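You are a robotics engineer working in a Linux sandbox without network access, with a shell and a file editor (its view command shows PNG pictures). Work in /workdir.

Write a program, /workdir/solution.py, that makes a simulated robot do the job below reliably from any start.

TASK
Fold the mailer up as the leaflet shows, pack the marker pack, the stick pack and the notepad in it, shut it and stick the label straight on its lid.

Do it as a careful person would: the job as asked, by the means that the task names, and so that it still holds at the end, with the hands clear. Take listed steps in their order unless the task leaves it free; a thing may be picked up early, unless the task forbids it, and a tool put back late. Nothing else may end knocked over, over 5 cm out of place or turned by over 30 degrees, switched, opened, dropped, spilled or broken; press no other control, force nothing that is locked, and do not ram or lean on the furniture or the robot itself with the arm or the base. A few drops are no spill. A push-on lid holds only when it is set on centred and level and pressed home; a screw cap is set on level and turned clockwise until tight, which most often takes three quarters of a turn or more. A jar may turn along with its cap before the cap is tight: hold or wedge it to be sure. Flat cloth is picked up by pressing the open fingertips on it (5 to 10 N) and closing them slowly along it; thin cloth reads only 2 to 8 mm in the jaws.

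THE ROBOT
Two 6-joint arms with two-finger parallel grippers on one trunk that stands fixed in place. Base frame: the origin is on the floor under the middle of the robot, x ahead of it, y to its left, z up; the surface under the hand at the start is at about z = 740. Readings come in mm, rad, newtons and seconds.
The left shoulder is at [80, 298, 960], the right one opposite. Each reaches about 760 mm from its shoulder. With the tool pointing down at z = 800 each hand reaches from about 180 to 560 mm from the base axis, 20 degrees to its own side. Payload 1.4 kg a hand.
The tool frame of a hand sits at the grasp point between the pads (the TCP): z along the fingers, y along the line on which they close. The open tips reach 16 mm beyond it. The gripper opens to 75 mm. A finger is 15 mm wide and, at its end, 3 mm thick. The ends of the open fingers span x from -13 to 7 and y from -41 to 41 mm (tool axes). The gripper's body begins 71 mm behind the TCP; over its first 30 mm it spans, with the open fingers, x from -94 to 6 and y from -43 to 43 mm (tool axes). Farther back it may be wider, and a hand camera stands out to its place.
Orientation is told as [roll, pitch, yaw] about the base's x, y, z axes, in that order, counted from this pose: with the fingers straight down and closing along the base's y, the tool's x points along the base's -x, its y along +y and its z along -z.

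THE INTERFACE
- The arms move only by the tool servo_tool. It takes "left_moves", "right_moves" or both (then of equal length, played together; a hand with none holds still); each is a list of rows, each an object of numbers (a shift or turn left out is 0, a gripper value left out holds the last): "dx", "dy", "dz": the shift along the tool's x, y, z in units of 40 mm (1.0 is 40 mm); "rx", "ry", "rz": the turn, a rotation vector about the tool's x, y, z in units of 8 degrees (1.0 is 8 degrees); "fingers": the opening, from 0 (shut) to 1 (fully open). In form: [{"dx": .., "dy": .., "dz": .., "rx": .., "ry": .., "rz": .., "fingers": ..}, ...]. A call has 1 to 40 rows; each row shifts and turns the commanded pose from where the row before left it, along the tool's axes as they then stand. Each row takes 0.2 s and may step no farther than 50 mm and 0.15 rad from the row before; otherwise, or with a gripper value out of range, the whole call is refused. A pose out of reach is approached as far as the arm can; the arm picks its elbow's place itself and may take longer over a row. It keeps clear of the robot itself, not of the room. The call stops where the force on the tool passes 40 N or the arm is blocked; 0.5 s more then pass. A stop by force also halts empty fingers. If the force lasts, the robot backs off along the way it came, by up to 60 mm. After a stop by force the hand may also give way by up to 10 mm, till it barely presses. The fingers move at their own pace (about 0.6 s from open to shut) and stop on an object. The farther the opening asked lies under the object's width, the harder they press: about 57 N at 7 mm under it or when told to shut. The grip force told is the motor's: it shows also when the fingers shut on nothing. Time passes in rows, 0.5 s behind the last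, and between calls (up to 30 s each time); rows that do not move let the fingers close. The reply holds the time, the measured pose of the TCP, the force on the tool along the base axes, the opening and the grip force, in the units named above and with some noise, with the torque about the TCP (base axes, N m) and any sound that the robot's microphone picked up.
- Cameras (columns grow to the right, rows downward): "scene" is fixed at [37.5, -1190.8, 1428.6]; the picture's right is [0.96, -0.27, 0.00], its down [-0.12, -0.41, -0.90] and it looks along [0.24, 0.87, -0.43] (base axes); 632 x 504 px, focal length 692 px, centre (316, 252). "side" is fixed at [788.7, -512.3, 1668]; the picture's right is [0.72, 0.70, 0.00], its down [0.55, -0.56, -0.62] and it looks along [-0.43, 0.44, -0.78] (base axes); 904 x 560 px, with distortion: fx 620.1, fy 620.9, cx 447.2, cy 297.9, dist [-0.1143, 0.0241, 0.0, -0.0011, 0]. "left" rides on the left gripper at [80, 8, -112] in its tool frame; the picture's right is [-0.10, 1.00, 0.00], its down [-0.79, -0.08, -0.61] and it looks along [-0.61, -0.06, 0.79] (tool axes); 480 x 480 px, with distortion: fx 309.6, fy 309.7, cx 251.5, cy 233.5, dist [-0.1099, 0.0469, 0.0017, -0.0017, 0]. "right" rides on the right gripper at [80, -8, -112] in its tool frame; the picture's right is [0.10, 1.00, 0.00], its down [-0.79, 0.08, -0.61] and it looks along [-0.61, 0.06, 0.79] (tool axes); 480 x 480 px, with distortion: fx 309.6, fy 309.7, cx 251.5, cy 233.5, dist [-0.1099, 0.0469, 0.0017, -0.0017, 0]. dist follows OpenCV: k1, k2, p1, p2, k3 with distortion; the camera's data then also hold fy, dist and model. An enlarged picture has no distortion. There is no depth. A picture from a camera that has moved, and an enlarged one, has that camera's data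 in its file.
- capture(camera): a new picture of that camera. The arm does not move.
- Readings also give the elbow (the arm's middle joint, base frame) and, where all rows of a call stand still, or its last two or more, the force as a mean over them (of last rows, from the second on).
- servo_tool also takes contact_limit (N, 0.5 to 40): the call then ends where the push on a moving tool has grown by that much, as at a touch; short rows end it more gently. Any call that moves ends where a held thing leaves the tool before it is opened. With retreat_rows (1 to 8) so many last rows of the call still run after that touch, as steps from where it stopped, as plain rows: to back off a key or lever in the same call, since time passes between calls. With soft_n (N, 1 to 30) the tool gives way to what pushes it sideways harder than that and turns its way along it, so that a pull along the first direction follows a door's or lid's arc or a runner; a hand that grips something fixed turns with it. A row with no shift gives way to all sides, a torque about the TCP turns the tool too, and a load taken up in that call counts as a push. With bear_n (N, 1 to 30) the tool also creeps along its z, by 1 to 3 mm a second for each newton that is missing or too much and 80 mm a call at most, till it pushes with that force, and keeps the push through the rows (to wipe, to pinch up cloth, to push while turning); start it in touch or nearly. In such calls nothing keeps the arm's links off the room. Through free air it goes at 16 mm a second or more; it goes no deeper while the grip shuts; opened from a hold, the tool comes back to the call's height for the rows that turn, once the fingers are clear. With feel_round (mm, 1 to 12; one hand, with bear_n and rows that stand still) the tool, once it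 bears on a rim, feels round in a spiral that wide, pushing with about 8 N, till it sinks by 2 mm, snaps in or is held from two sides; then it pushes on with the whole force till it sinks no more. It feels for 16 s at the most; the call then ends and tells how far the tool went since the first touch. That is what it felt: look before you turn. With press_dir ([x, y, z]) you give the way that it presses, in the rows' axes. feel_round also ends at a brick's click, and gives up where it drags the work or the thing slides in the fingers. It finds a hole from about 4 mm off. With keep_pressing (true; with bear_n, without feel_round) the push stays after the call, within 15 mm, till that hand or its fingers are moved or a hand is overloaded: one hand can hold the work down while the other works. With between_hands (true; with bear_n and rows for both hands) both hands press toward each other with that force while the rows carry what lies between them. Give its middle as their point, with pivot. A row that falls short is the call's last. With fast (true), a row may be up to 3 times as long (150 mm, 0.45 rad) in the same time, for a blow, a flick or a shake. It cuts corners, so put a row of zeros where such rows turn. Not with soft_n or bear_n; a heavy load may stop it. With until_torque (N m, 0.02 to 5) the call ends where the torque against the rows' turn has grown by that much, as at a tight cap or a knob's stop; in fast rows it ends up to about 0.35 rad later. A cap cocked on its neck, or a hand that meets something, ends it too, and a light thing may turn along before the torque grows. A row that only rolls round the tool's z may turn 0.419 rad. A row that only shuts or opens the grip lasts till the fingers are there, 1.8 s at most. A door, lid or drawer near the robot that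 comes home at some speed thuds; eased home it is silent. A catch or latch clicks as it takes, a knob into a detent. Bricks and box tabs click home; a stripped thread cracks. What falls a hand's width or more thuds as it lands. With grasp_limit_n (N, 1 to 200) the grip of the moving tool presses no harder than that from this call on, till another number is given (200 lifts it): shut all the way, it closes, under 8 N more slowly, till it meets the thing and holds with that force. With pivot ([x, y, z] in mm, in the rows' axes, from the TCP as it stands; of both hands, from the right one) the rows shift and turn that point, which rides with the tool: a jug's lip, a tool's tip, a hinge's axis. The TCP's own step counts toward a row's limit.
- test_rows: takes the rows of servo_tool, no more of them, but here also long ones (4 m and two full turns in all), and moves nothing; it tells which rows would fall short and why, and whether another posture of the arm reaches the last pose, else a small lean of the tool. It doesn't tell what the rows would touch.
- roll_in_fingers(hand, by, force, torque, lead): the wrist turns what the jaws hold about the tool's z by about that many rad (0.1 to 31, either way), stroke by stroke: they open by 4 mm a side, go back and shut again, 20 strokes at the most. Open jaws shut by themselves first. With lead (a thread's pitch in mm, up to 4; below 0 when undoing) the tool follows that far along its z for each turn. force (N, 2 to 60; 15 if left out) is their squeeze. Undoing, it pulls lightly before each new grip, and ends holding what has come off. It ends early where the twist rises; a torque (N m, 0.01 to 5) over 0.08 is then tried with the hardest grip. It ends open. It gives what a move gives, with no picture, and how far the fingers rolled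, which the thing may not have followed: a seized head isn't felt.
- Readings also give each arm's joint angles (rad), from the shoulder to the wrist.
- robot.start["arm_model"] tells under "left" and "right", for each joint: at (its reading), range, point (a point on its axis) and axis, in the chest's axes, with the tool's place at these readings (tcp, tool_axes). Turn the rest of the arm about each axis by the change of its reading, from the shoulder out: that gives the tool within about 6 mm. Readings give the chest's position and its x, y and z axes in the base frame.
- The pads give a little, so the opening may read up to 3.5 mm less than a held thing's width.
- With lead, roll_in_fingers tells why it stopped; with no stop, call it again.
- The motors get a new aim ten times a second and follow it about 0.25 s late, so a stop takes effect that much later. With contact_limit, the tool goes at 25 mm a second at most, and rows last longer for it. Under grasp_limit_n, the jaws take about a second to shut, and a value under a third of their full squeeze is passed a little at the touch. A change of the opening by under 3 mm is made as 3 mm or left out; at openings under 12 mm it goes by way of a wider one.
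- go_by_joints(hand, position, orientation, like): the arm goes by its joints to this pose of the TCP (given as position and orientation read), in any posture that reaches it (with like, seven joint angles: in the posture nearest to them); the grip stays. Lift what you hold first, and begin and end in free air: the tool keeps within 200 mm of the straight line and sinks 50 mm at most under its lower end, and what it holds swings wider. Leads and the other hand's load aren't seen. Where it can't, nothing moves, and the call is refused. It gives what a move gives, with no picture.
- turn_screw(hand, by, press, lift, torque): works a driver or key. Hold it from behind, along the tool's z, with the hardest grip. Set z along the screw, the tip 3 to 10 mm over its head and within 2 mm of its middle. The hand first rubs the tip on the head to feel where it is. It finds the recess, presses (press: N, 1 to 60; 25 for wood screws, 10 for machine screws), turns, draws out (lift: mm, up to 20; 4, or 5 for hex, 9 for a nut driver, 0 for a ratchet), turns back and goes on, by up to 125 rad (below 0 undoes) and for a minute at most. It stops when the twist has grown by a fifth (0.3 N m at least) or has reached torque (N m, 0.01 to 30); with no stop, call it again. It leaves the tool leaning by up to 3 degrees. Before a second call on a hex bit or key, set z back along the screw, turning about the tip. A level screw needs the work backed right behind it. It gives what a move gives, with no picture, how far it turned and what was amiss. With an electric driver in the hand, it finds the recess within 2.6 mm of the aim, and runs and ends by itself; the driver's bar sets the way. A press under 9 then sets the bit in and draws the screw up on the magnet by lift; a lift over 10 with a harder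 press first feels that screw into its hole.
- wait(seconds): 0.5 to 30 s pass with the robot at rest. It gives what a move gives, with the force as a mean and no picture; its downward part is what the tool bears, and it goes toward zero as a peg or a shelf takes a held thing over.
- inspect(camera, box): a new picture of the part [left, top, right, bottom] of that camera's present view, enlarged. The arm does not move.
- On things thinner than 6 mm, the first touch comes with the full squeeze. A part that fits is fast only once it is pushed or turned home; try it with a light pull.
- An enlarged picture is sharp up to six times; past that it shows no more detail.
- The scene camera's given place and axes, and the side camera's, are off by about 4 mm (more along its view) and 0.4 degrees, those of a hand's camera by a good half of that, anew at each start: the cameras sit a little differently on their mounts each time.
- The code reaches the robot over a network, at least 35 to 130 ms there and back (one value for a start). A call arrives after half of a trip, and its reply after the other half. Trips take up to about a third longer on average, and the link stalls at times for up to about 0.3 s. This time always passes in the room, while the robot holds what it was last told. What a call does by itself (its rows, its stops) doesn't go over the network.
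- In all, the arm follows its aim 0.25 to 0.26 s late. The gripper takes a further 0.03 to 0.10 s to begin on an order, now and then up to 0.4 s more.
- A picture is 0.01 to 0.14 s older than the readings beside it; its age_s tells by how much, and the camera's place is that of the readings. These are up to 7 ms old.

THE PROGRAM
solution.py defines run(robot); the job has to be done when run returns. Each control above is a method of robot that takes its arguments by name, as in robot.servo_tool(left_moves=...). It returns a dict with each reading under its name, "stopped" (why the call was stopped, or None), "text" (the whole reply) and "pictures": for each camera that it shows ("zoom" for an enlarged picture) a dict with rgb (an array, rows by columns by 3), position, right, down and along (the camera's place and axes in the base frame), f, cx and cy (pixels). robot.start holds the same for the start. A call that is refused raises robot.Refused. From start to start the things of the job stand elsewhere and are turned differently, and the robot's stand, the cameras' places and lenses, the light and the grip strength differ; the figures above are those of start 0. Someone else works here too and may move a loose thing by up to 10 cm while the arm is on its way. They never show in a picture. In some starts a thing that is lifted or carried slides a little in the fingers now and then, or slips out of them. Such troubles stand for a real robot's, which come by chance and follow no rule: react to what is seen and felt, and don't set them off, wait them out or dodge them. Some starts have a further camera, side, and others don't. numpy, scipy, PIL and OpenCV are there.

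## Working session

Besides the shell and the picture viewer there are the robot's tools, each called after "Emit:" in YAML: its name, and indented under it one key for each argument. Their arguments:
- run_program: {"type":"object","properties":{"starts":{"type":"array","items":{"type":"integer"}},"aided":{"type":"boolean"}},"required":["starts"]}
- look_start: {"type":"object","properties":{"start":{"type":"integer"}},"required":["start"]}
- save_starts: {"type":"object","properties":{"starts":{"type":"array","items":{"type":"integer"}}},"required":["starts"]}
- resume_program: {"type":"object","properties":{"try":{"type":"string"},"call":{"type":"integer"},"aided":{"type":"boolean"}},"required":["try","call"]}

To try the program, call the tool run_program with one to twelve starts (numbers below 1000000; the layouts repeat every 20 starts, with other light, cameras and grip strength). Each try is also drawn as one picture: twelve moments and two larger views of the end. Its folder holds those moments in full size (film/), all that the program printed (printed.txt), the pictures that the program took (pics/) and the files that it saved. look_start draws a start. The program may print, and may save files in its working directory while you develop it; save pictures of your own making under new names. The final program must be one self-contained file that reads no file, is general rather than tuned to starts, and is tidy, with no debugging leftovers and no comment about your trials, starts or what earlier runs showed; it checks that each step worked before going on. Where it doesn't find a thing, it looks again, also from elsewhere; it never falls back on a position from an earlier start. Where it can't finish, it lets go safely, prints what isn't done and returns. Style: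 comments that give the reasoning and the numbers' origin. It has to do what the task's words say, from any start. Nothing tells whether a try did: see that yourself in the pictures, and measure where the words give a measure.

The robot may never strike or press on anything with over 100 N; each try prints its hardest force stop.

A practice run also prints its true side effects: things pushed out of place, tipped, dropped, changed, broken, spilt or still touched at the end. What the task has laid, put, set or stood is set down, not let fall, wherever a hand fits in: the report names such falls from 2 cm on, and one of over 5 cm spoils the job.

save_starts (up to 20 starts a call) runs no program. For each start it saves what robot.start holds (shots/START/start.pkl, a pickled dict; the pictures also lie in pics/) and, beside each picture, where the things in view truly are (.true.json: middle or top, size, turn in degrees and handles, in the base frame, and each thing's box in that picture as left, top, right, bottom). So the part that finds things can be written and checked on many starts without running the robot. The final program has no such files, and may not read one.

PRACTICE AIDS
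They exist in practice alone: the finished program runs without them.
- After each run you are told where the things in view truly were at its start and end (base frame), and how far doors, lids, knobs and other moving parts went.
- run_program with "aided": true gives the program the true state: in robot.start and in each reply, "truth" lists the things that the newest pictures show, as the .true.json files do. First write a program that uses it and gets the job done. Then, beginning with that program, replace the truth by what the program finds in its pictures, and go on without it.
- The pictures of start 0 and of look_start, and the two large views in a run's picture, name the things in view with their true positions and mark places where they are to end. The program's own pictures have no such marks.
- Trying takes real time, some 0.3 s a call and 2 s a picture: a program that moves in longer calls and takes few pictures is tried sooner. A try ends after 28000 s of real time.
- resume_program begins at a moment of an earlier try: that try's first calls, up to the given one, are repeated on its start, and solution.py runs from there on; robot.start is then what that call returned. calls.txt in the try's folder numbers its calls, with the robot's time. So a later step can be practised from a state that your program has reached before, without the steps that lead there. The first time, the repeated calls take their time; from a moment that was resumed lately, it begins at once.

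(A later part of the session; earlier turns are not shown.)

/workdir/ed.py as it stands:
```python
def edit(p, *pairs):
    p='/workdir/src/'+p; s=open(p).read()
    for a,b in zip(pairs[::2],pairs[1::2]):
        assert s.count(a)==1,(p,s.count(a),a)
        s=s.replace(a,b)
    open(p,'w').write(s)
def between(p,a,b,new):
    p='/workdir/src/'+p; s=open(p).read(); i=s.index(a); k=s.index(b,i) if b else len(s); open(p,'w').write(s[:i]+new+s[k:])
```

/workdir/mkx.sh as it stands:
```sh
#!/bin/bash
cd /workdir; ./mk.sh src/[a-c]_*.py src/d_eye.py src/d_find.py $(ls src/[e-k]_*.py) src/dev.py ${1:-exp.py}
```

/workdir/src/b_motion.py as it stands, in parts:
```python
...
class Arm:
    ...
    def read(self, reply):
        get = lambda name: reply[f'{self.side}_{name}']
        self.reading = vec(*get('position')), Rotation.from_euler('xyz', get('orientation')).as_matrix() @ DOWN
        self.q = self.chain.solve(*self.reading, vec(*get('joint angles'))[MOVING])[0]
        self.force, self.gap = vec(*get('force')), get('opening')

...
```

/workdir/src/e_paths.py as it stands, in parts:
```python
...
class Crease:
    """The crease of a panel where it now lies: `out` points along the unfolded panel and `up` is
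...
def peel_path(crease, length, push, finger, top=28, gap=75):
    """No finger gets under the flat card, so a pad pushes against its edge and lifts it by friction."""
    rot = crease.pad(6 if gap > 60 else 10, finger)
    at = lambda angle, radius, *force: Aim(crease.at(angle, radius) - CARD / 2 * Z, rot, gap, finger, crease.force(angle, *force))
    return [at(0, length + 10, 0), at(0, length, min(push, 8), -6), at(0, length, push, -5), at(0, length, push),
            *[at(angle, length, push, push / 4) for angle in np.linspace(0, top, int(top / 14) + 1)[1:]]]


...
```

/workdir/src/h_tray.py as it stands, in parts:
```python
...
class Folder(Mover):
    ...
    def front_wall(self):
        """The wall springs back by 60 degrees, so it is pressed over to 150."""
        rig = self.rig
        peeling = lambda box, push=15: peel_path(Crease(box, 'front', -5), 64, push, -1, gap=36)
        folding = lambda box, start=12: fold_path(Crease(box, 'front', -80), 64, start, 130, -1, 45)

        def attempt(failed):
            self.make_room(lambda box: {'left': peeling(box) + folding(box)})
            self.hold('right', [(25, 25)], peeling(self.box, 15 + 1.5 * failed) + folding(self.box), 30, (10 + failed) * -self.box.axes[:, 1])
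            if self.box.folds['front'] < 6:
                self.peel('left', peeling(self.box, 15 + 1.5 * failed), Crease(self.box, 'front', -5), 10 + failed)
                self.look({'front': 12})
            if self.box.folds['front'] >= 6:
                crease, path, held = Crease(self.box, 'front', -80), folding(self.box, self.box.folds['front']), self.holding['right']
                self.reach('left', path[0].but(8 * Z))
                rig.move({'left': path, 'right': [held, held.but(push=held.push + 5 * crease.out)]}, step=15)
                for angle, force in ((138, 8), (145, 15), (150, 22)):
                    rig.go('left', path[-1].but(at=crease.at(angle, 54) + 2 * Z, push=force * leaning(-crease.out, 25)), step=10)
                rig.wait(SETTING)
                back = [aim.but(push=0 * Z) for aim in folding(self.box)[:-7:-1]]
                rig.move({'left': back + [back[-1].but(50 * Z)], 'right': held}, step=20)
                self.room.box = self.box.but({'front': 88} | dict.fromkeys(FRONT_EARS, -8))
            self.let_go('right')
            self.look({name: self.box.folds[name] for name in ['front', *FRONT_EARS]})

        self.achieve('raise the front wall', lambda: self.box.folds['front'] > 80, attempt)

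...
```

```bash
cd /workdir && python3 - <<'E'
exec(open('ed.py').read())
edit('h_tray.py', "peel_path(Crease(box, 'front', -5), 64", "peel_path(Crease(box, 'front', -20), 64", "Crease(self.box, 'front', -5), 10 + failed", "Crease(self.box, 'front', -20), 10 + failed")
E
cat exp.py; ./mkx.sh; cat src/g_pack.py src/i_lid.py
```

```text
def run(robot):
    drive(robot, STEPS)
built


# ------------------------------------------------------------------ the packs

# Each pack's place in the tray: y of its middle, height of its foot, and the tool's lean away from
# the lid. The notepad lies on the other two and ends 20 mm under the lid.
STOWAGE = {'marker pack': (32, 3, 19), 'stick pack': (-21, 3, 3), 'notepad': (2, 24, 13)}
GRIP_DEPTH = 12        # of the fingertips under a pack's top


class Packer(Mover):
    def grips(self, thing):
        """Aims that take a pack across its width."""
        return [Aim(thing.at(0, 0, thing.size[2] - GRIP_DEPTH), thing.axes @ turn(Z, yaw) @ turn(Y, pitch) @ DOWN, self.opening(thing))
                for pitch in (0, 20, -20, 35, -35) for yaw in (0, 180)]

    def opening(self, thing):
        """As wide as the neighbours let the jaws open around a pack."""
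        beside = [thing.at(x, y * way, 0) for x in (-15, 15) for y in (30, 38, 46) for way in (-1, 1)]
        crowded = any(own is not thing and own.flat_gap(np.array(beside)).min() < 4 for own in self.room.things.values())
        return thing.size[1] + 18 if crowded else 75

    def best_carry(self, side, name, places):
        """The grip and the place to let go with the most room, or None where no grip has any.
        places(thing, grip) gives the choices for the latter."""
        room = self.room
        thing = room.things.pop(name)
        grips = [grip for grip in self.grips(thing) if room.clearance(side, [grip, grip.but(70 * Z)], [self.box]) > 5]
        plans = [[grip, place, place.but(90 * Z)] for grip in grips for place in places(thing, grip)]
        plan, gap = room.best(side, plans, [self.box], enough=20) if plans else (None, -np.inf)
        room.things[name] = thing
        return plan[:2] if gap > -15 else None

    def nudge(self, side, name):
        """Slides a pack that the jaws cannot get at toward easy reach, with the fingertips on its top."""
        room = self.room
        thing = room.things.pop(name)
        free = np.min([self.free_map(), ndimage.distance_transform_edt(~self.covered(pose_of(self.box)[None])) * CELL, room.green], axis=0)
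        top, inward = thing.at(0, 0, thing.size[2]), unit(vec(400 - thing.x, -330 * SIGN[side] - thing.y, 0))
        way = max((turn(Z, angle) @ inward for angle in range(-70, 71, 10)),
                  key=lambda way: min(20, *[on_map(free, thing.hulls()[0] + far * way).min() for far in (25, 50, 75, 90)]) + 30 * way @ inward)
        (start, end), _ = self.fingertip(side, [[top, top + 90 * way]], push=-5 * Z, leans=(20, 38, 52))
        room.things[name] = thing
        self.reach(side, start.but(30 * Z))
        floor = self.rig.touch(side, start.but(12 * Z), 24)
        if floor:
            self.rig.go(side, floor.but(push=-5 * Z), end.but(floor.at - start.at, push=-5 * Z + 2 * way), step=15)
            room.things[name] = thing.moved(dict(x=80 * way[0], y=80 * way[1]))
        self.rig.go(side, self.rig.arms[side].here().but(40 * Z, gap=0), step=15)

    def covered(self, poses):
        """The cells that the mailer covers at any of these poses."""
        mask = np.zeros(MAP.shape[:2], np.uint8)
        for pose in poses:
            for hull in Mailer(*pose, self.box.folds).hulls():
                cv2.fillConvexPoly(mask, cv2.convexHull(np.int32((hull[:, 1::-1] - MAP[0, 0, 1::-1]) / CELL + 0.5)), 1)
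        return mask > 0

    def over_pack(self, side, name, places):
        """Brings the hand over a pack, till that is seen to lie where the hand is about to go. Gives the
        grip and the place."""
        for _ in range(7):
            thing, plan = self.room.things[name], self.best_carry(side, name, places)
            if not plan:
                self.nudge(side, name)
                self.eyes.find_pack(name, side)
                continue
            self.reach(side, plan[0].but(70 * Z))
            seen = self.eyes.find_pack(name, side, from_here=True)
            if np.linalg.norm(seen.at(0, 0) - thing.at(0, 0)) < 25 and abs(wrap(2 * (seen.yaw - thing.yaw))) < 30:
                plan = self.best_carry(side, name, places)
                if plan:
                    return plan
        raise Unfinished(f'could not get at the {name}')

    def carry(self, name, places):
        """Takes a pack and sets it down at one of the places. Tells whether it got there."""
        rig, room = self.rig, self.room
        side = 'left' if room.things[name].y > -60 else 'right'
        arm, (grip, place) = rig.arms[side], self.over_pack(side, name, places)
        self.reach(side, grip.but(35 * Z))
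        thing = room.things.pop(name)
        _, width, height = thing.size
        # Far from the blank the hand's height is known to 10 mm only, so the tips feel for the table.
        floor = rig.touch(side, grip.but(4 * Z), 24)
        taken = (floor or grip.but(-12 * Z)).but((height - GRIP_DEPTH - 2) * Z)
        rig.go(side, taken, step=10)
        rig.go(side, taken.but(gap=-10), grasp_limit_n=12)       # light cartons: no harder than this
        rig.wait(1)
        still_held = lambda: abs(arm.gap - width) < 6
        lattice = [thing.at(x, y, height / 2) for x in np.linspace(-1, 1, 7) * (thing.size[0] / 2 - 8) for y in (10 - width / 2, width / 2 - 10)]
        arm.load = np.c_[(lattice - grip.tcp) @ grip.rot, np.full(14, 14)]
        shut = lambda aim, rise=0: aim.but(rise * Z, gap=-10)
        held = (still_held() and rig.go(side, shut(taken, 35), step=15, carrying=True) and still_held()
                and room.travel(side, shut(place, 90 if place.box else 35), carrying=True, step=25) and still_held())
        if held:
            rig.go(side, shut(place, 16), step=15, carrying=True)
            rig.touch(side, shut(place, 10), 20, 5)
        arm.load, room.things[name], aim = arm.load[:0], thing, arm.aim.but(gap=min(75, max(arm.gap, width) + 7))
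        rig.go(side, aim, grasp_limit_n=200)
        rig.go(side, aim.but(-80 * aim.rot[:, 2]), step=20)
        return held

    def set_aside(self, name, poses, last):
        """Sets a pack down on free table, away from the mailer's way and farther from its last pose."""
        room = self.room
        near = lambda poses: ndimage.distance_transform_edt(~self.covered(poses)) * CELL
        apart = np.minimum(near(poses) - 15, near(last[None]) - 55)

        def in_the_way():
            thing = room.things[name]
            return apart[thing.flat_gap(MAP) < CELL].min() < 0

        def attempt(failed):
            thing = room.things.pop(name)
            free = np.min([apart - 12, self.free_map() - 30, room.green - 10], axis=0)
            room.things[name] = thing
            spots = [Block(x, y, yaw, thing.size) for x in range(230, 600, 20) for y in range(150, 620, 20) for yaw in range(0, 180, 30)]
            rim_of = lambda own: own.at(0, 0) + np.c_[np.vstack([own.outline * (share, 1) for share in (1, 0.33)]), np.zeros(8)] @ own.axes.T
            cost = lambda own: (10 * max(0, -on_map(free, rim_of(own)).min()) + np.hypot(own.x - 380, own.y - 400) / 2
                                + np.hypot(own.x - thing.x, own.y - thing.y) / 4 + abs(wrap(2 * (own.yaw - thing.yaw))) / 6)
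            spot = min(spots, key=cost)
            if self.carry(name, lambda thing, grip: [Aim(spot.at(*thing.local(grip.at)), spot.axes @ turn(Z, yaw) @ thing.axes.T @ grip.rot, grip.gap)
                                                     for yaw in (0, 180)]):
                room.things[name] = spot
            self.eyes.find_pack(name, 'left')

        for failed in range(3):
            if in_the_way():
                attempt(failed)

    def lay_out(self):
        """Brings the blank to where it is folded, its lid pointing away from the robot."""
        goal = self.place_for(tray_paths, packs=False)
        poses = np.vstack([pose_of(self.box), self.route(goal, packs=False)])
        for name in sorted(PACKS, key=lambda name: self.room.things[name].x):
            self.set_aside(name, poses[np.linalg.norm((poses - poses[0]) * (1, 1, 3), axis=1) > 10], poses[-1])
        self.look()
        self.slide_to(goal)

    def pack(self, name):
        y, z, lean = STOWAGE[name]

        def places(thing, grip):
            box, (length, width, height) = self.box, thing.size
            return [Aim(box.at(0, y, z + height - GRIP_DEPTH + abs(sin(lean)) * width / 2), box.axes @ turn(X, lean) @ turn(Z, yaw) @ thing.axes.T @ grip.rot,
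                        width + 7, box=box) for yaw in (0, 180)]

        def attempt(failed):
            carried = self.carry(name, places)
            self.look()
            if self.eyes.in_tray(name, z):
                del self.room.things[name]
            elif not self.eyes.seek_pack(name, 'left'):
                if not carried:
                    raise Unfinished(f'the {name} is out of sight')
                del self.room.things[name]      # it was let go in the tray and lies nowhere else

        self.achieve(f'pack the {name}', lambda: name not in self.room.things, attempt)


# ------------------------------------------------------------ shutting the lid

def wall_grips(box, side):
    """A hand reaches in over its own side and pinches the front wall."""
    across, ahead, _ = box.axes.T
    return [Aim(box.at(SIGN[side] * x, -64.5, 47), tool_axes(finger * ahead, leaning(-SIGN[side] * across, pitch)), 26, box=box.without('front'))
            for x, pitch in ((62, 35), (46, 48), (40, 15)) for finger in (1, -1)]


class Closer(Mover):
    best_place = vec(410, 15, -90)

    def slide_to(self, goal):
        """The full tray is led by its front wall, borne up a little so that it slides easily."""
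        for _ in range(4):
            if self.lies_at(goal):
                return
            boxes = [Mailer(*pose, self.box.folds) for pose in np.vstack([pose_of(self.box), self.route(goal)])[::6]]
            ways = {side: self.room.best(side, list(zip(*[wall_grips(box, side) for box in boxes])), enough=8) for side in OTHER}
            side = max(ways, key=lambda side: ways[side][1])
            path = [aim.but(gap=-10) for aim in ways[side][0]]
            if self.pinch(side, path[0], 26, 40):
                self.rig.go(side, *[aim.but(3 * Z) for aim in path], path[-1], step=12, degrees=3)
                self.room.box = boxes[-1]
            self.withdraw(side, 26)
            self.look()

    def clamp(self, worker, plans, box):
        """The idle hand presses the tray on the table by its front wall, where that leaves the most room
        for one of the worker's plans. Tells whether it holds."""
        side, found = OTHER[worker], []
        for plan in plans:
            own = self.room.clearance(worker, plan, [box])
            (hold,), room = self.room.best(side, [[grip] for grip in wall_grips(self.box, side)], other=self.rig.arms[worker].sweep(plan), enough=7)
            found.append((min(own, room, 7), hold.but(gap=-10)))
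        aim = max(found, key=lambda pair: pair[0])[1]
        if self.pinch(side, aim, 26, 40):
            self.holding[side] = self.bear(side, aim, 12, 3)
        else:
            self.withdraw(side, 26)
        self.look({'lid': self.box.folds['lid']})
        return side in self.holding

    def beside_holder(self, side, plans, box, count=None):
        """The plan whose first aims have the most room."""
        other = self.rig.arms[OTHER[side]].sweep([self.holding[OTHER[side]]])
        return max(plans, key=lambda plan: (self.rig.arms[side].reaches(plan), min(self.room.clearance(side, plan[:count], [box], other), 15)))

    def wing(self, sign):
        rig, side, name = self.rig, HAND[sign], named('wing', sign)
        paths = lambda box: wing_twist(box, sign) + wing_squeeze(box, sign)[:-1]

        def attempt(failed):
            self.make_room(lambda box: {side: paths(box)})
            if not self.clamp(side, [paths(self.box)], self.box.without(name)):
                return
            if self.box.folds[name] < 40:
                path = wing_twist(self.box, sign)
                if self.pinch(side, path[0], 36, 30):
                    rig.go(side, *path[1:], step=20)
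                    rig.wait(4)
                    rig.go(side, *path[-2:-5:-1], step=20)
                self.withdraw(side)
                self.look({name: 58, 'lid': self.box.folds['lid']})
            if self.box.folds[name] >= 40:
                path = wing_squeeze(self.box, sign, max(15 - 3 * failed, 10))
                self.reach(side, path[0])
                for aim in path[1:]:
                    rig.go(side, aim, step=12)
                rig.wait(SETTING)
                rig.go(side, *[aim.but(push=0 * Z) for aim in path[-2:-5:-1] + [path[-4].but(-70 * path[0].rot[:, 2])]], step=20)
                self.room.box = self.box.but({name: 92})
            self.withdraw(OTHER[side], 26)
            self.look({own: self.box.folds[own] for own in (name, 'lid')})

        self.achieve('fold a wing of the lid in', lambda: self.box.folds[name] > 81, attempt)


class Shutter(Closer):
    """Works farther out and turned toward the right shoulder, as that hand has to lie nearly level
    between the mailer and the chest."""

    best_place = vec(435, 20, -76)
    side = 'right'

    def fold_flap(self):
        rig, side = self.rig, self.side
        path = self.beside_holder(side, flap_paths(self.box), self.box)
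        if self.pinch(side, path[1], 46, 40):
            rig.go(side, *path[2:7], step=12, degrees=5)
            rig.wait(2)
            rig.go(side, *path[7:10], step=12)
            rig.wait(4)
            rig.go(side, path[10], step=12)
        self.withdraw(side, 46, 45)
        self.look({'flap': 65, 'lid': 2})

    def shut(self):
        rig, side = self.rig, self.side
        path = self.beside_holder(side, shut_paths(self.box), self.box.without('flap', 'lid'), 4)
        self.reach(side, path[0])
        for aim in path[1:4]:
            rig.go(side, aim, step=12)
        self.withdraw(OTHER[side], 26, 70)
        for aim in path[4:-1]:
            rig.go(side, aim, step=12)
        rig.go(side, path[-1], step=8)
        self.bear(side, path[-1], 15, 4)
        rig.wait(SETTING)
        rig.go(side, path[-1].but(10 * Z, push=0 * Z), path[-1].but(90 * Z, push=0 * Z), step=15)
        self.room.box = self.box.but({'flap': 90})
        self.look({'lid': 90})

    def tuck_in(self, later):
        """later(box) gives aims that must have room at the shut mailer."""
        def attempt(failed):
            if self.clamp(self.side, flap_paths(self.box), self.box):
                if self.box.folds['flap'] < 45:
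                    self.fold_flap()
                if self.box.folds['flap'] >= 45:
                    self.shut()
                else:
                    self.withdraw(OTHER[self.side], 26)

        self.make_room(lambda box: {self.side: flap_paths(box)[0] + shut_paths(box)[0] + later(box)})
        self.achieve('shut the lid', lambda: self.box.folds['lid'] > 85, attempt, 1)
        self.room.box = self.box.but(dict.fromkeys(list(PANELS)[1:], 90))
```

Emit:
run_program:
  starts: [21,23,26,32,36,24,31,37,20,25,33,34]
  aided: true

```text
start 21: the program ran to its end; ended at 181 s after 114 calls; force stops 0; side effects: none; picture: runs/095_start21/film.png
truly, at the start (base frame, mm): mailer middle [437.0, -112.0, 741.0], turned 2.0 degrees; marker pack middle [487.0, 335.0, 750.0], turned 25.0 degrees; mailer inside top [437.0, -108.0, 743.0], turned 2.0 degrees; stick pack middle [247.0, 209.0, 750.0], turned 148.0 degrees; notepad middle [266.0, 430.0, 749.0], turned -51.0 degrees; label middle [256.0, -389.0, 815.0], turned -79.0 degrees; mailer left outer wall middle [301.0, -117.0, 741.0], turned to 0.0 degrees (shut 90.0, open 0.0); mailer left back ear middle [305.0, -21.0, 741.0], turned to 0.0 degrees (shut 90.0, open 0.0); mailer left wall top middle [265.0, -118.0, 741.0], turned to 0.0 degrees (shut 90.0, open 0.0); mailer tuck flap middle [427.0, 171.0, 741.0], turned to -0.0 degrees (shut 90.0, open 0.0); mailer left inner wall middle [230.0, -119.0, 741.0], turned to 0.0 degrees (shut 90.0, open 0.0); mailer back wall middle [434.0, -15.0, 741.0], turned to -0.0 degrees (shut 90.0, open 0.0); mailer left front ear middle [312.0, -211.0, 741.0], turned to -0.0 degrees (shut 90.0, open 0.0); mailer left lid wing middle [314.0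, 77.0, 741.0], turned to 0.0 degrees (shut 90.0, open 0.0); mailer lid middle [430.0, 80.0, 741.0], turned to 0.0 degrees (shut 90.0, open 0.0); mailer front wall middle [441.0, -208.0, 741.0], turned to 0.0 degrees (shut 90.0, open 0.0)
truly, at the end (base frame, mm): mailer middle [437.0, -112.0, 741.0], turned 2.0 degrees; marker pack middle [487.0, 335.0, 750.0], turned 25.0 degrees; mailer inside top [437.0, -108.0, 743.0], turned 2.0 degrees; stick pack middle [247.0, 209.0, 750.0], turned 148.0 degrees; notepad middle [266.0, 430.0, 749.0], turned -51.0 degrees; label middle [256.0, -389.0, 815.0], turned -79.0 degrees; mailer left lid wing middle [314.0, 77.0, 741.0], turned to 0.0 degrees (shut 90.0, open 0.0); label feeder middle [296.0, -382.0, 777.0], turned -79.0 degrees; mailer tuck flap middle [427.0, 171.0, 741.0], turned to -0.0 degrees (shut 90.0, open 0.0); mailer lid middle [430.0, 80.0, 741.0], turned to 0.0 degrees (shut 90.0, open 0.0); mailer left front ear middle [312.0, -211.0, 741.0], turned to -0.0 degrees (shut 90.0, open 0.0); mailer left back ear middle [305.0, -21.0, 741.0], turned to 0.0 degrees (shut 90.0, open 0.0); mailer front wall middle [441.0, -208.0, 741.0], turned to 0.0 degrees (shut 90.0, open 0.0); mailer back wall middle [434.0, -15.0, 741.0], turned to -0.0 degrees (shut 90.0, open 0.0); mailer left outer wall middle [301.0, -117.0, 741.0], turned to 0.0 degrees (shut 90.0, open 0.0); mailer left wall top middle [265.0, -118.0, 741.0], turned to 0.0 degrees (shut 90.0, open 0.0)
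truly, parts that move: mailer left outer wall turns from 90 (shut) to 0 (open) degrees: 0 at the start, 0 to 0 on the way, 0 at the end; mailer left back ear turns from 90 (shut) to 0 (open) degrees: 0 at the start, 0 to 0 on the way, 0 at the end; mailer left wall top turns from 90 (shut) to 0 (open) degrees: 0 at the start, 0 to 0 on the way, 0 at the end; mailer tuck flap turns from 90 (shut) to 0 (open) degrees: -0 at the start, -0 to -0 on the way, -0 at the end; mailer left inner wall turns from 90 (shut) to 0 (open) degrees: 0 at the start, 0 to 0 on the way, 0 at the end; mailer back wall turns from 90 (shut) to 0 (open) degrees: -0 at the start, -0 to -0 on the way, -0 at the end; mailer left front ear turns from 90 (shut) to 0 (open) degrees: -0 at the start, -0 to -0 on the way, -0 at the end; mailer left lid wing turns from 90 (shut) to 0 (open) degrees: 0 at the start, 0 to 0 on the way, 0 at the end

start 23: the program ran to its end; ended at 172 s after 115 calls; force stops 0; side effects: none; picture: runs/095_start23/film.png
truly, at the start (base frame, mm): mailer middle [466.0, -85.0, 741.0], turned -114.0 degrees; marker pack middle [701.0, 332.0, 750.0], turned 63.0 degrees; mailer inside top [469.0, -87.0, 743.0], turned -114.0 degrees; stick pack middle [558.0, 290.0, 750.0], turned 19.0 degrees; notepad middle [425.0, 200.0, 749.0], turned 117.0 degrees; label middle [405.0, -471.0, 815.0], turned -52.0 degrees; label feeder middle [437.0, -447.0, 777.0], turned -52.0 degrees; mailer right inner wall middle [382.0, -275.0, 741.0], turned to 0.0 degrees (shut 90.0, open 0.0); mailer right wall top middle [396.0, -242.0, 741.0], turned to 0.0 degrees (shut 90.0, open 0.0); mailer right outer wall middle [411.0, -210.0, 741.0], turned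 to 0.0 degrees (shut 90.0, open 0.0); mailer right front ear middle [327.0, -165.0, 741.0], turned to -0.0 degrees (shut 90.0, open 0.0); mailer right back ear middle [501.0, -241.0, 741.0], turned to 0.0 degrees (shut 90.0, open 0.0); mailer right lid wing middle [595.0, -269.0, 741.0], turned to 0.0 degrees (shut 90.0, open 0.0)
truly, at the end (base frame, mm): mailer middle [466.0, -85.0, 741.0], turned -114.0 degrees; marker pack middle [701.0, 332.0, 750.0], turned 63.0 degrees; mailer inside top [469.0, -87.0, 743.0], turned -114.0 degrees; stick pack middle [558.0, 290.0, 750.0], turned 19.0 degrees; notepad middle [425.0, 200.0, 749.0], turned 117.0 degrees; label middle [405.0, -471.0, 815.0], turned -52.0 degrees; mailer left front ear middle [430.0, 71.0, 741.0], turned to -0.0 degrees (shut 90.0, open 0.0); mailer left inner wall middle [549.0, 104.0, 741.0], turned to 0.0 degrees (shut 90.0, open 0.0); mailer left wall top middle [535.0, 72.0, 741.0], turned to 0.0 degrees (shut 90.0, open 0.0); mailer left outer wall middle [520.0, 39.0, 741.0], turned to 0.0 degrees (shut 90.0, open 0.0); mailer right inner wall middle [382.0, -275.0, 741.0], turned to 0.0 degrees (shut 90.0, open 0.0); mailer right wall top middle [396.0, -242.0, 741.0], turned to 0.0 degrees (shut 90.0, open 0.0); label feeder middle [437.0, -447.0, 777.0], turned -52.0 degrees; mailer front wall middle [378.0, -46.0, 741.0], turned to 0.0 degrees (shut 90.0, open 0.0); mailer right front ear middle [327.0, -165.0, 741.0], turned to -0.0 degrees (shut 90.0, open 0.0); mailer right outer wall middle [411.0, -210.0, 741.0], turned to 0.0 degrees (shut 90.0, open 0.0)
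truly, parts that move: mailer right inner wall turns from 90 (shut) to 0 (open) degrees: 0 at the start, 0 to 0 on the way, 0 at the end; mailer right wall top turns from 90 (shut) to 0 (open) degrees: 0 at the start, 0 to 0 on the way, 0 at the end; mailer right outer wall turns from 90 (shut) to 0 (open) degrees: 0 at the start, 0 to 0 on the way, 0 at the end; mailer right front ear turns from 90 (shut) to 0 (open) degrees: -0 at the start, -0 to -0 on the way, -0 at the end; mailer right back ear turns from 90 (shut) to 0 (open) degrees: 0 at the start, 0 to 0 on the way, 0 at the end; mailer right lid wing turns from 90 (shut) to 0 (open) degrees: 0 at the start, 0 to 0 on the way, 0 at the end; mailer left front ear turns from 90 (shut) to 0 (open) degrees: -0 at the start, -0 to -0 on the way, -0 at the end; mailer front wall turns from 90 (shut) to 0 (open) degrees: 0 at the start, 0 to 0 on the way, 0 at the end

start 26: the program ran to its end; ended at 1055 s after 585 calls; force stops 0; side effects: none; picture: runs/095_start26/film.png
truly, at the start (base frame, mm): mailer middle [293.0, 50.0, 741.0], turned -97.0 degrees; marker pack middle [367.0, 360.0, 750.0], turned -5.0 degrees; mailer inside top [297.0, 50.0, 743.0], turned -97.0 degrees; stick pack middle [522.0, 384.0, 750.0], turned 75.0 degrees; notepad middle [349.0, 489.0, 749.0], turned 118.0 degrees; label middle [268.0, -364.0, 815.0], turned -70.0 degrees; mailer right outer wall middle [275.0, -85.0, 741.0], turned to 0.0 degrees (shut 90.0, open 0.0); mailer front wall middle [197.0, 63.0, 741.0], turned to 0.0 degrees (shut 90.0, open 0.0); mailer left inner wall middle [319.0, 256.0, 741.0], turned to 0.0 degrees (shut 90.0, open 0.0); mailer right front ear middle [182.0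, -65.0, 741.0], turned to -0.0 degrees (shut 90.0, open 0.0); mailer right wall top middle [271.0, -120.0, 741.0], turned to 0.0 degrees (shut 90.0, open 0.0); mailer back wall middle [389.0, 38.0, 741.0], turned to -0.0 degrees (shut 90.0, open 0.0); mailer right back ear middle [371.0, -89.0, 741.0], turned to 0.0 degrees (shut 90.0, open 0.0); mailer left wall top middle [315.0, 221.0, 741.0], turned to 0.0 degrees (shut 90.0, open 0.0); mailer right inner wall middle [266.0, -155.0, 741.0], turned to 0.0 degrees (shut 90.0, open 0.0); mailer left outer wall middle [310.0, 185.0, 741.0], turned to 0.0 degrees (shut 90.0, open 0.0)
truly, at the end (base frame, mm): mailer middle [431.0, 32.0, 741.0], turned -78.0 degrees; marker pack middle [367.0, 360.0, 750.0], turned -5.0 degrees; mailer inside top [434.0, 33.0, 743.0], turned -78.0 degrees; stick pack middle [522.0, 384.0, 750.0], turned 75.0 degrees; notepad middle [349.0, 489.0, 749.0], turned 118.0 degrees; label middle [268.0, -364.0, 815.0], turned -70.0 degrees; mailer right lid wing middle [519.0, -68.0, 870.0], turned to 0.1 degrees (shut 90.0, open 0.0); mailer right wall top middle [451.0, -66.0, 807.0], turned to 87.4 degrees (shut 90.0, open 0.0); mailer tuck flap middle [499.0, 46.0, 960.0], turned to -0.0 degrees (shut 90.0, open 0.0); mailer right outer wall middle [451.0, -69.0, 774.0], turned to 89.6 degrees (shut 90.0, open 0.0); mailer right inner wall middle [450.0, -62.0, 775.0], turned to 92.0 degrees (shut 90.0, open 0.0); mailer right back ear middle [486.0, -59.0, 773.0], turned to 89.6 degrees (shut 90.0, open 0.0); mailer lid middle [496.0, 46.0, 869.0], turned to -1.1 degrees (shut 90.0, open 0.0); mailer right front ear middle [416.0, -73.0, 773.0], turned to 89.6 degrees (shut 90.0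, open 0.0); mailer left outer wall middle [410.0, 134.0, 774.0], turned to 89.6 degrees (shut 90.0, open 0.0); mailer left wall top middle [411.0, 130.0, 806.0], turned to 93.6 degrees (shut 90.0, open 0.0)
truly, parts that move: mailer right outer wall turns from 90 (shut) to 0 (open) degrees: 0 at the start, 0 to 90.5 on the way, 89.6 at the end; mailer front wall turns from 90 (shut) to 0 (open) degrees: 0 at the start, 0 to 150.4 on the way, 89.2 at the end; mailer left inner wall turns from 90 (shut) to 0 (open) degrees: 0 at the start, 0 to 128.7 on the way, 85.8 at the end; mailer right front ear turns from 90 (shut) to 0 (open) degrees: -0 at the start, -42.2 to 158.2 on the way, 89.6 at the end; mailer right wall top turns from 90 (shut) to 0 (open) degrees: 0 at the start, -0.5 to 88.4 on the way, 87.4 at the end; mailer back wall turns from 90 (shut) to 0 (open) degrees: -0 at the start, -0 to 89.2 on the way, 89.2 at the end; mailer right back ear turns from 90 (shut) to 0 (open) degrees: 0 at the start, 0 to 157.4 on the way, 89.6 at the end; mailer left wall top turns from 90 (shut) to 0 (open) degrees: 0 at the start, -0.1 to 94 on the way, 93.6 at the end

start 32: the program ran to its end; ended at 179 s after 111 calls; force stops 0; side effects: none; picture: runs/095_start32/film.png
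truly, at the start (base frame, mm): mailer middle [433.0, 134.0, 741.0], turned 136.0 degrees; marker pack middle [467.0, 450.0, 750.0], turned -79.0 degrees; mailer inside top [430.0, 131.0, 743.0], turned 136.0 degrees; stick pack middle [200.0, 309.0, 750.0], turned -99.0 degrees; notepad middle [276.0, 427.0, 749.0], turned -102.0 degrees; label middle [352.0, -286.0, 815.0], turned -63.0 degrees; label feeder middle [388.0, -268.0, 777.0], turned -63.0 degrees; mailer right front ear middle [407.0, 292.0, 741.0], turned to -0.0 degrees (shut 90.0, open 0.0); mailer right inner wall middle [284.0, 278.0, 741.0], turned to 0.0 degrees (shut 90.0, open 0.0); mailer right wall top middle [310.0, 254.0, 741.0], turned to 0.0 degrees (shut 90.0, open 0.0); mailer right outer wall middle [335.0, 229.0, 741.0], turned to 0.0 degrees (shut 90.0, open 0.0); mailer right back ear middle [274.0, 155.0, 741.0], turned to 0.0 degrees (shut 90.0, open 0.0); mailer front wall middle [500.0, 203.0, 741.0], turned to 0.0 degrees (shut 90.0, open 0.0); mailer left lid wing middle [382.0, -85.0, 741.0], turned to 0.0 degrees (shut 90.0, open 0.0); mailer tuck flap middle [236.0, -69.0, 741.0], turned to -0.0 degrees (shut 90.0, open 0.0); mailer back wall middle [366.0, 65.0, 741.0], turned to -0.0 degrees (shut 90.0, open 0.0)
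truly, at the end (base frame, mm): mailer middle [433.0, 134.0, 741.0], turned 136.0 degrees; marker pack middle [467.0, 450.0, 750.0], turned -79.0 degrees; mailer inside top [430.0, 131.0, 743.0], turned 136.0 degrees; stick pack middle [200.0, 309.0, 750.0], turned -99.0 degrees; notepad middle [276.0, 427.0, 749.0], turned -102.0 degrees; label middle [352.0, -286.0, 815.0], turned -63.0 degrees; mailer right inner wall middle [284.0, 278.0, 741.0], turned to 0.0 degrees (shut 90.0, open 0.0); mailer right wall top middle [310.0, 254.0, 741.0], turned to 0.0 degrees (shut 90.0, open 0.0); mailer right outer wall middle [335.0, 229.0, 741.0], turned to 0.0 degrees (shut 90.0, open 0.0); mailer right back ear middle [274.0, 155.0, 741.0], turned to 0.0 degrees (shut 90.0, open 0.0); label feeder middle [388.0, -268.0, 777.0], turned -63.0 degrees; mailer right front ear middle [407.0, 292.0, 741.0], turned to -0.0 degrees (shut 90.0, open 0.0); mailer back wall middle [366.0, 65.0, 741.0], turned to -0.0 degrees (shut 90.0, open 0.0); mailer front wall middle [500.0, 203.0, 741.0], turned to 0.0 degrees (shut 90.0, open 0.0); mailer left lid wing middle [382.0, -85.0, 741.0], turned to 0.0 degrees (shut 90.0, open 0.0); mailer lid middle [300.0, -3.0, 741.0], turned to 0.0 degrees (shut 90.0, open 0.0)
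truly, parts that move: mailer right front ear turns from 90 (shut) to 0 (open) degrees: -0 at the start, -0 to -0 on the way, -0 at the end; mailer right inner wall turns from 90 (shut) to 0 (open) degrees: 0 at the start, 0 to 0 on the way, 0 at the end; mailer right wall top turns from 90 (shut) to 0 (open) degrees: 0 at the start, 0 to 0 on the way, 0 at the end; mailer right outer wall turns from 90 (shut) to 0 (open) degrees: 0 at the start, 0 to 0 on the way, 0 at the end; mailer right back ear turns from 90 (shut) to 0 (open) degrees: 0 at the start, 0 to 0 on the way, 0 at the end; mailer front wall turns from 90 (shut) to 0 (open) degrees: 0 at the start, 0 to 0 on the way, 0 at the end; mailer left lid wing turns from 90 (shut) to 0 (open) degrees: 0 at the start, 0 to 0 on the way, 0 at the end; mailer tuck flap turns from 90 (shut) to 0 (open) degrees: -0 at the start, -0 to -0 on the way, -0 at the end

start 36: the program ran to its end; ended at 178 s after 114 calls; force stops 0; side effects: none; picture: runs/095_start36/film.png
truly, at the start (base frame, mm): mailer middle [456.0, 111.0, 741.0], turned -111.0 degrees; marker pack middle [626.0, 427.0, 750.0], turned 85.0 degrees; mailer inside top [460.0, 109.0, 743.0], turned -111.0 degrees; stick pack middle [388.0, 360.0, 750.0], turned 128.0 degrees; notepad middle [677.0, 264.0, 749.0], turned 146.0 degrees; label middle [419.0, -369.0, 815.0], turned -82.0 degrees; mailer left front ear middle [413.0, 265.0, 741.0], turned to -0.0 degrees (shut 90.0, open 0.0); mailer right front ear middle [322.0, 24.0, 741.0], turned to -0.0 degrees (shut 90.0, open 0.0); mailer right inner wall middle [383.0, -83.0, 741.0], turned to 0.0 degrees (shut 90.0, open 0.0); mailer right wall top middle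 [395.0, -50.0, 741.0], turned to 0.0 degrees (shut 90.0, open 0.0); mailer right outer wall middle [408.0, -16.0, 741.0], turned to 0.0 degrees (shut 90.0, open 0.0); mailer front wall middle [366.0, 145.0, 741.0], turned to 0.0 degrees (shut 90.0, open 0.0); mailer left outer wall middle [505.0, 238.0, 741.0], turned to 0.0 degrees (shut 90.0, open 0.0); mailer left wall top middle [518.0, 271.0, 741.0], turned to 0.0 degrees (shut 90.0, open 0.0); mailer left inner wall middle [530.0, 304.0, 741.0], turned to 0.0 degrees (shut 90.0, open 0.0); mailer right back ear middle [500.0, -43.0, 741.0], turned to 0.0 degrees (shut 90.0, open 0.0)
truly, at the end (base frame, mm): mailer middle [456.0, 111.0, 741.0], turned -111.0 degrees; marker pack middle [626.0, 427.0, 750.0], turned 85.0 degrees; mailer inside top [460.0, 109.0, 743.0], turned -111.0 degrees; stick pack middle [388.0, 360.0, 750.0], turned 128.0 degrees; notepad middle [677.0, 264.0, 749.0], turned 146.0 degrees; label middle [419.0, -369.0, 815.0], turned -82.0 degrees; mailer left front ear middle [413.0, 265.0, 741.0], turned to -0.0 degrees (shut 90.0, open 0.0); mailer left inner wall middle [530.0, 304.0, 741.0], turned to 0.0 degrees (shut 90.0, open 0.0); mailer left wall top middle [518.0, 271.0, 741.0], turned to 0.0 degrees (shut 90.0, open 0.0); mailer left outer wall middle [505.0, 238.0, 741.0], turned to 0.0 degrees (shut 90.0, open 0.0); mailer front wall middle [366.0, 145.0, 741.0], turned to 0.0 degrees (shut 90.0, open 0.0); label feeder middle [459.0, -363.0, 777.0], turned -82.0 degrees; mailer left back ear middle [591.0, 197.0, 741.0], turned to 0.0 degrees (shut 90.0, open 0.0); mailer back wall middle [547.0, 76.0, 741.0], turned to -0.0 degrees (shut 90.0, open 0.0); mailer right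 inner wall middle [383.0, -83.0, 741.0], turned to 0.0 degrees (shut 90.0, open 0.0); mailer right front ear middle [322.0, 24.0, 741.0], turned to -0.0 degrees (shut 90.0, open 0.0)
truly, parts that move: mailer left front ear turns from 90 (shut) to 0 (open) degrees: -0 at the start, -0 to -0 on the way, -0 at the end; mailer right front ear turns from 90 (shut) to 0 (open) degrees: -0 at the start, -0 to -0 on the way, -0 at the end; mailer right inner wall turns from 90 (shut) to 0 (open) degrees: 0 at the start, 0 to 0 on the way, 0 at the end; mailer right wall top turns from 90 (shut) to 0 (open) degrees: 0 at the start, 0 to 0 on the way, 0 at the end; mailer right outer wall turns from 90 (shut) to 0 (open) degrees: 0 at the start, 0 to 0 on the way, 0 at the end; mailer front wall turns from 90 (shut) to 0 (open) degrees: 0 at the start, 0 to 0 on the way, 0 at the end; mailer left outer wall turns from 90 (shut) to 0 (open) degrees: 0 at the start, 0 to 0 on the way, 0 at the end; mailer left wall top turns from 90 (shut) to 0 (open) degrees: 0 at the start, 0 to 0 on the way, 0 at the end

start 24: the program ran to its end; ended at 191 s after 115 calls; force stops 0; side effects: none; picture: runs/095_start24/film.png
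truly, at the start (base frame, mm): mailer middle [413.0, 218.0, 741.0], turned -141.0 degrees; marker pack middle [323.0, 533.0, 750.0], turned -141.0 degrees; mailer inside top [415.0, 215.0, 743.0], turned -141.0 degrees; stick pack middle [453.0, 467.0, 750.0], turned -58.0 degrees; notepad middle [234.0, 398.0, 749.0], turned -104.0 degrees; label middle [385.0, -205.0, 815.0], turned -102.0 degrees; mailer right inner wall middle [252.0, 87.0, 741.0], turned to 0.0 degrees (shut 90.0, open 0.0); mailer right wall top middle [280.0, 109.0, 741.0], turned to 0.0 degrees (shut 90.0, open 0.0); mailer right outer wall middle [307.0, 132.0, 741.0], turned to 0.0 degrees (shut 90.0, open 0.0); mailer right back ear middle [373.0, 63.0, 741.0], turned to 0.0 degrees (shut 90.0, open 0.0); mailer right front ear middle [253.0, 210.0, 741.0], turned to -0.0 degrees (shut 90.0, open 0.0); mailer right lid wing middle [445.0, -5.0, 741.0], turned to 0.0 degrees (shut 90.0, open 0.0); mailer back wall middle [474.0, 143.0, 741.0], turned to -0.0 degrees (shut 90.0, open 0.0); mailer front wall middle [352.0, 292.0, 741.0], turned to 0.0 degrees (shut 90.0, open 0.0); mailer lid middle [534.0, 70.0, 741.0], turned to 0.0 degrees (shut 90.0, open 0.0); label feeder middle [425.0, -214.0, 777.0], turned -102.0 degrees
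truly, at the end (base frame, mm): mailer middle [413.0, 218.0, 741.0], turned -141.0 degrees; marker pack middle [323.0, 533.0, 750.0], turned -141.0 degrees; mailer inside top [415.0, 215.0, 743.0], turned -141.0 degrees; stick pack middle [453.0, 467.0, 750.0], turned -58.0 degrees; notepad middle [234.0, 398.0, 749.0], turned -104.0 degrees; label middle [385.0, -205.0, 815.0], turned -102.0 degrees; mailer left front ear middle [452.0, 373.0, 741.0], turned to -0.0 degrees (shut 90.0, open 0.0); mailer left inner wall middle [573.0, 349.0, 741.0], turned to 0.0 degrees (shut 90.0, open 0.0); mailer left wall top middle [546.0, 327.0, 741.0], turned to 0.0 degrees (shut 90.0, open 0.0); mailer left outer wall middle [518.0, 304.0, 741.0], turned to 0.0 degrees (shut 90.0, open 0.0); mailer front wall middle [352.0, 292.0, 741.0], turned to 0.0 degrees (shut 90.0, open 0.0); label feeder middle [425.0, -214.0, 777.0], turned -102.0 degrees; leaflet middle [730.0, 444.0, 873.0], turned -91.0 degrees; mailer left back ear middle [572.0, 226.0, 741.0], turned to 0.0 degrees (shut 90.0, open 0.0); mailer back wall middle [474.0, 143.0, 741.0], turned to -0.0 degrees (shut 90.0, open 0.0); mailer right front ear middle [253.0, 210.0, 741.0], turned to -0.0 degrees (shut 90.0, open 0.0)
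truly, parts that move: mailer right inner wall turns from 90 (shut) to 0 (open) degrees: 0 at the start, 0 to 0 on the way, 0 at the end; mailer right wall top turns from 90 (shut) to 0 (open) degrees: 0 at the start, 0 to 0 on the way, 0 at the end; mailer right outer wall turns from 90 (shut) to 0 (open) degrees: 0 at the start, 0 to 0 on the way, 0 at the end; mailer right back ear turns from 90 (shut) to 0 (open) degrees: 0 at the start, 0 to 0 on the way, 0 at the end; mailer right front ear turns from 90 (shut) to 0 (open) degrees: -0 at the start, -0 to -0 on the way, -0 at the end; mailer right lid wing turns from 90 (shut) to 0 (open) degrees: 0 at the start, 0 to 0 on the way, 0 at the end; mailer back wall turns from 90 (shut) to 0 (open) degrees: -0 at the start, -0 to -0 on the way, -0 at the end; mailer front wall turns from 90 (shut) to 0 (open) degrees: 0 at the start, 0 to 0 on the way, 0 at the end

start 31: the program ran to its end; ended at 1096 s after 589 calls; force stops 0; side effects: none; picture: runs/095_start31/film.png
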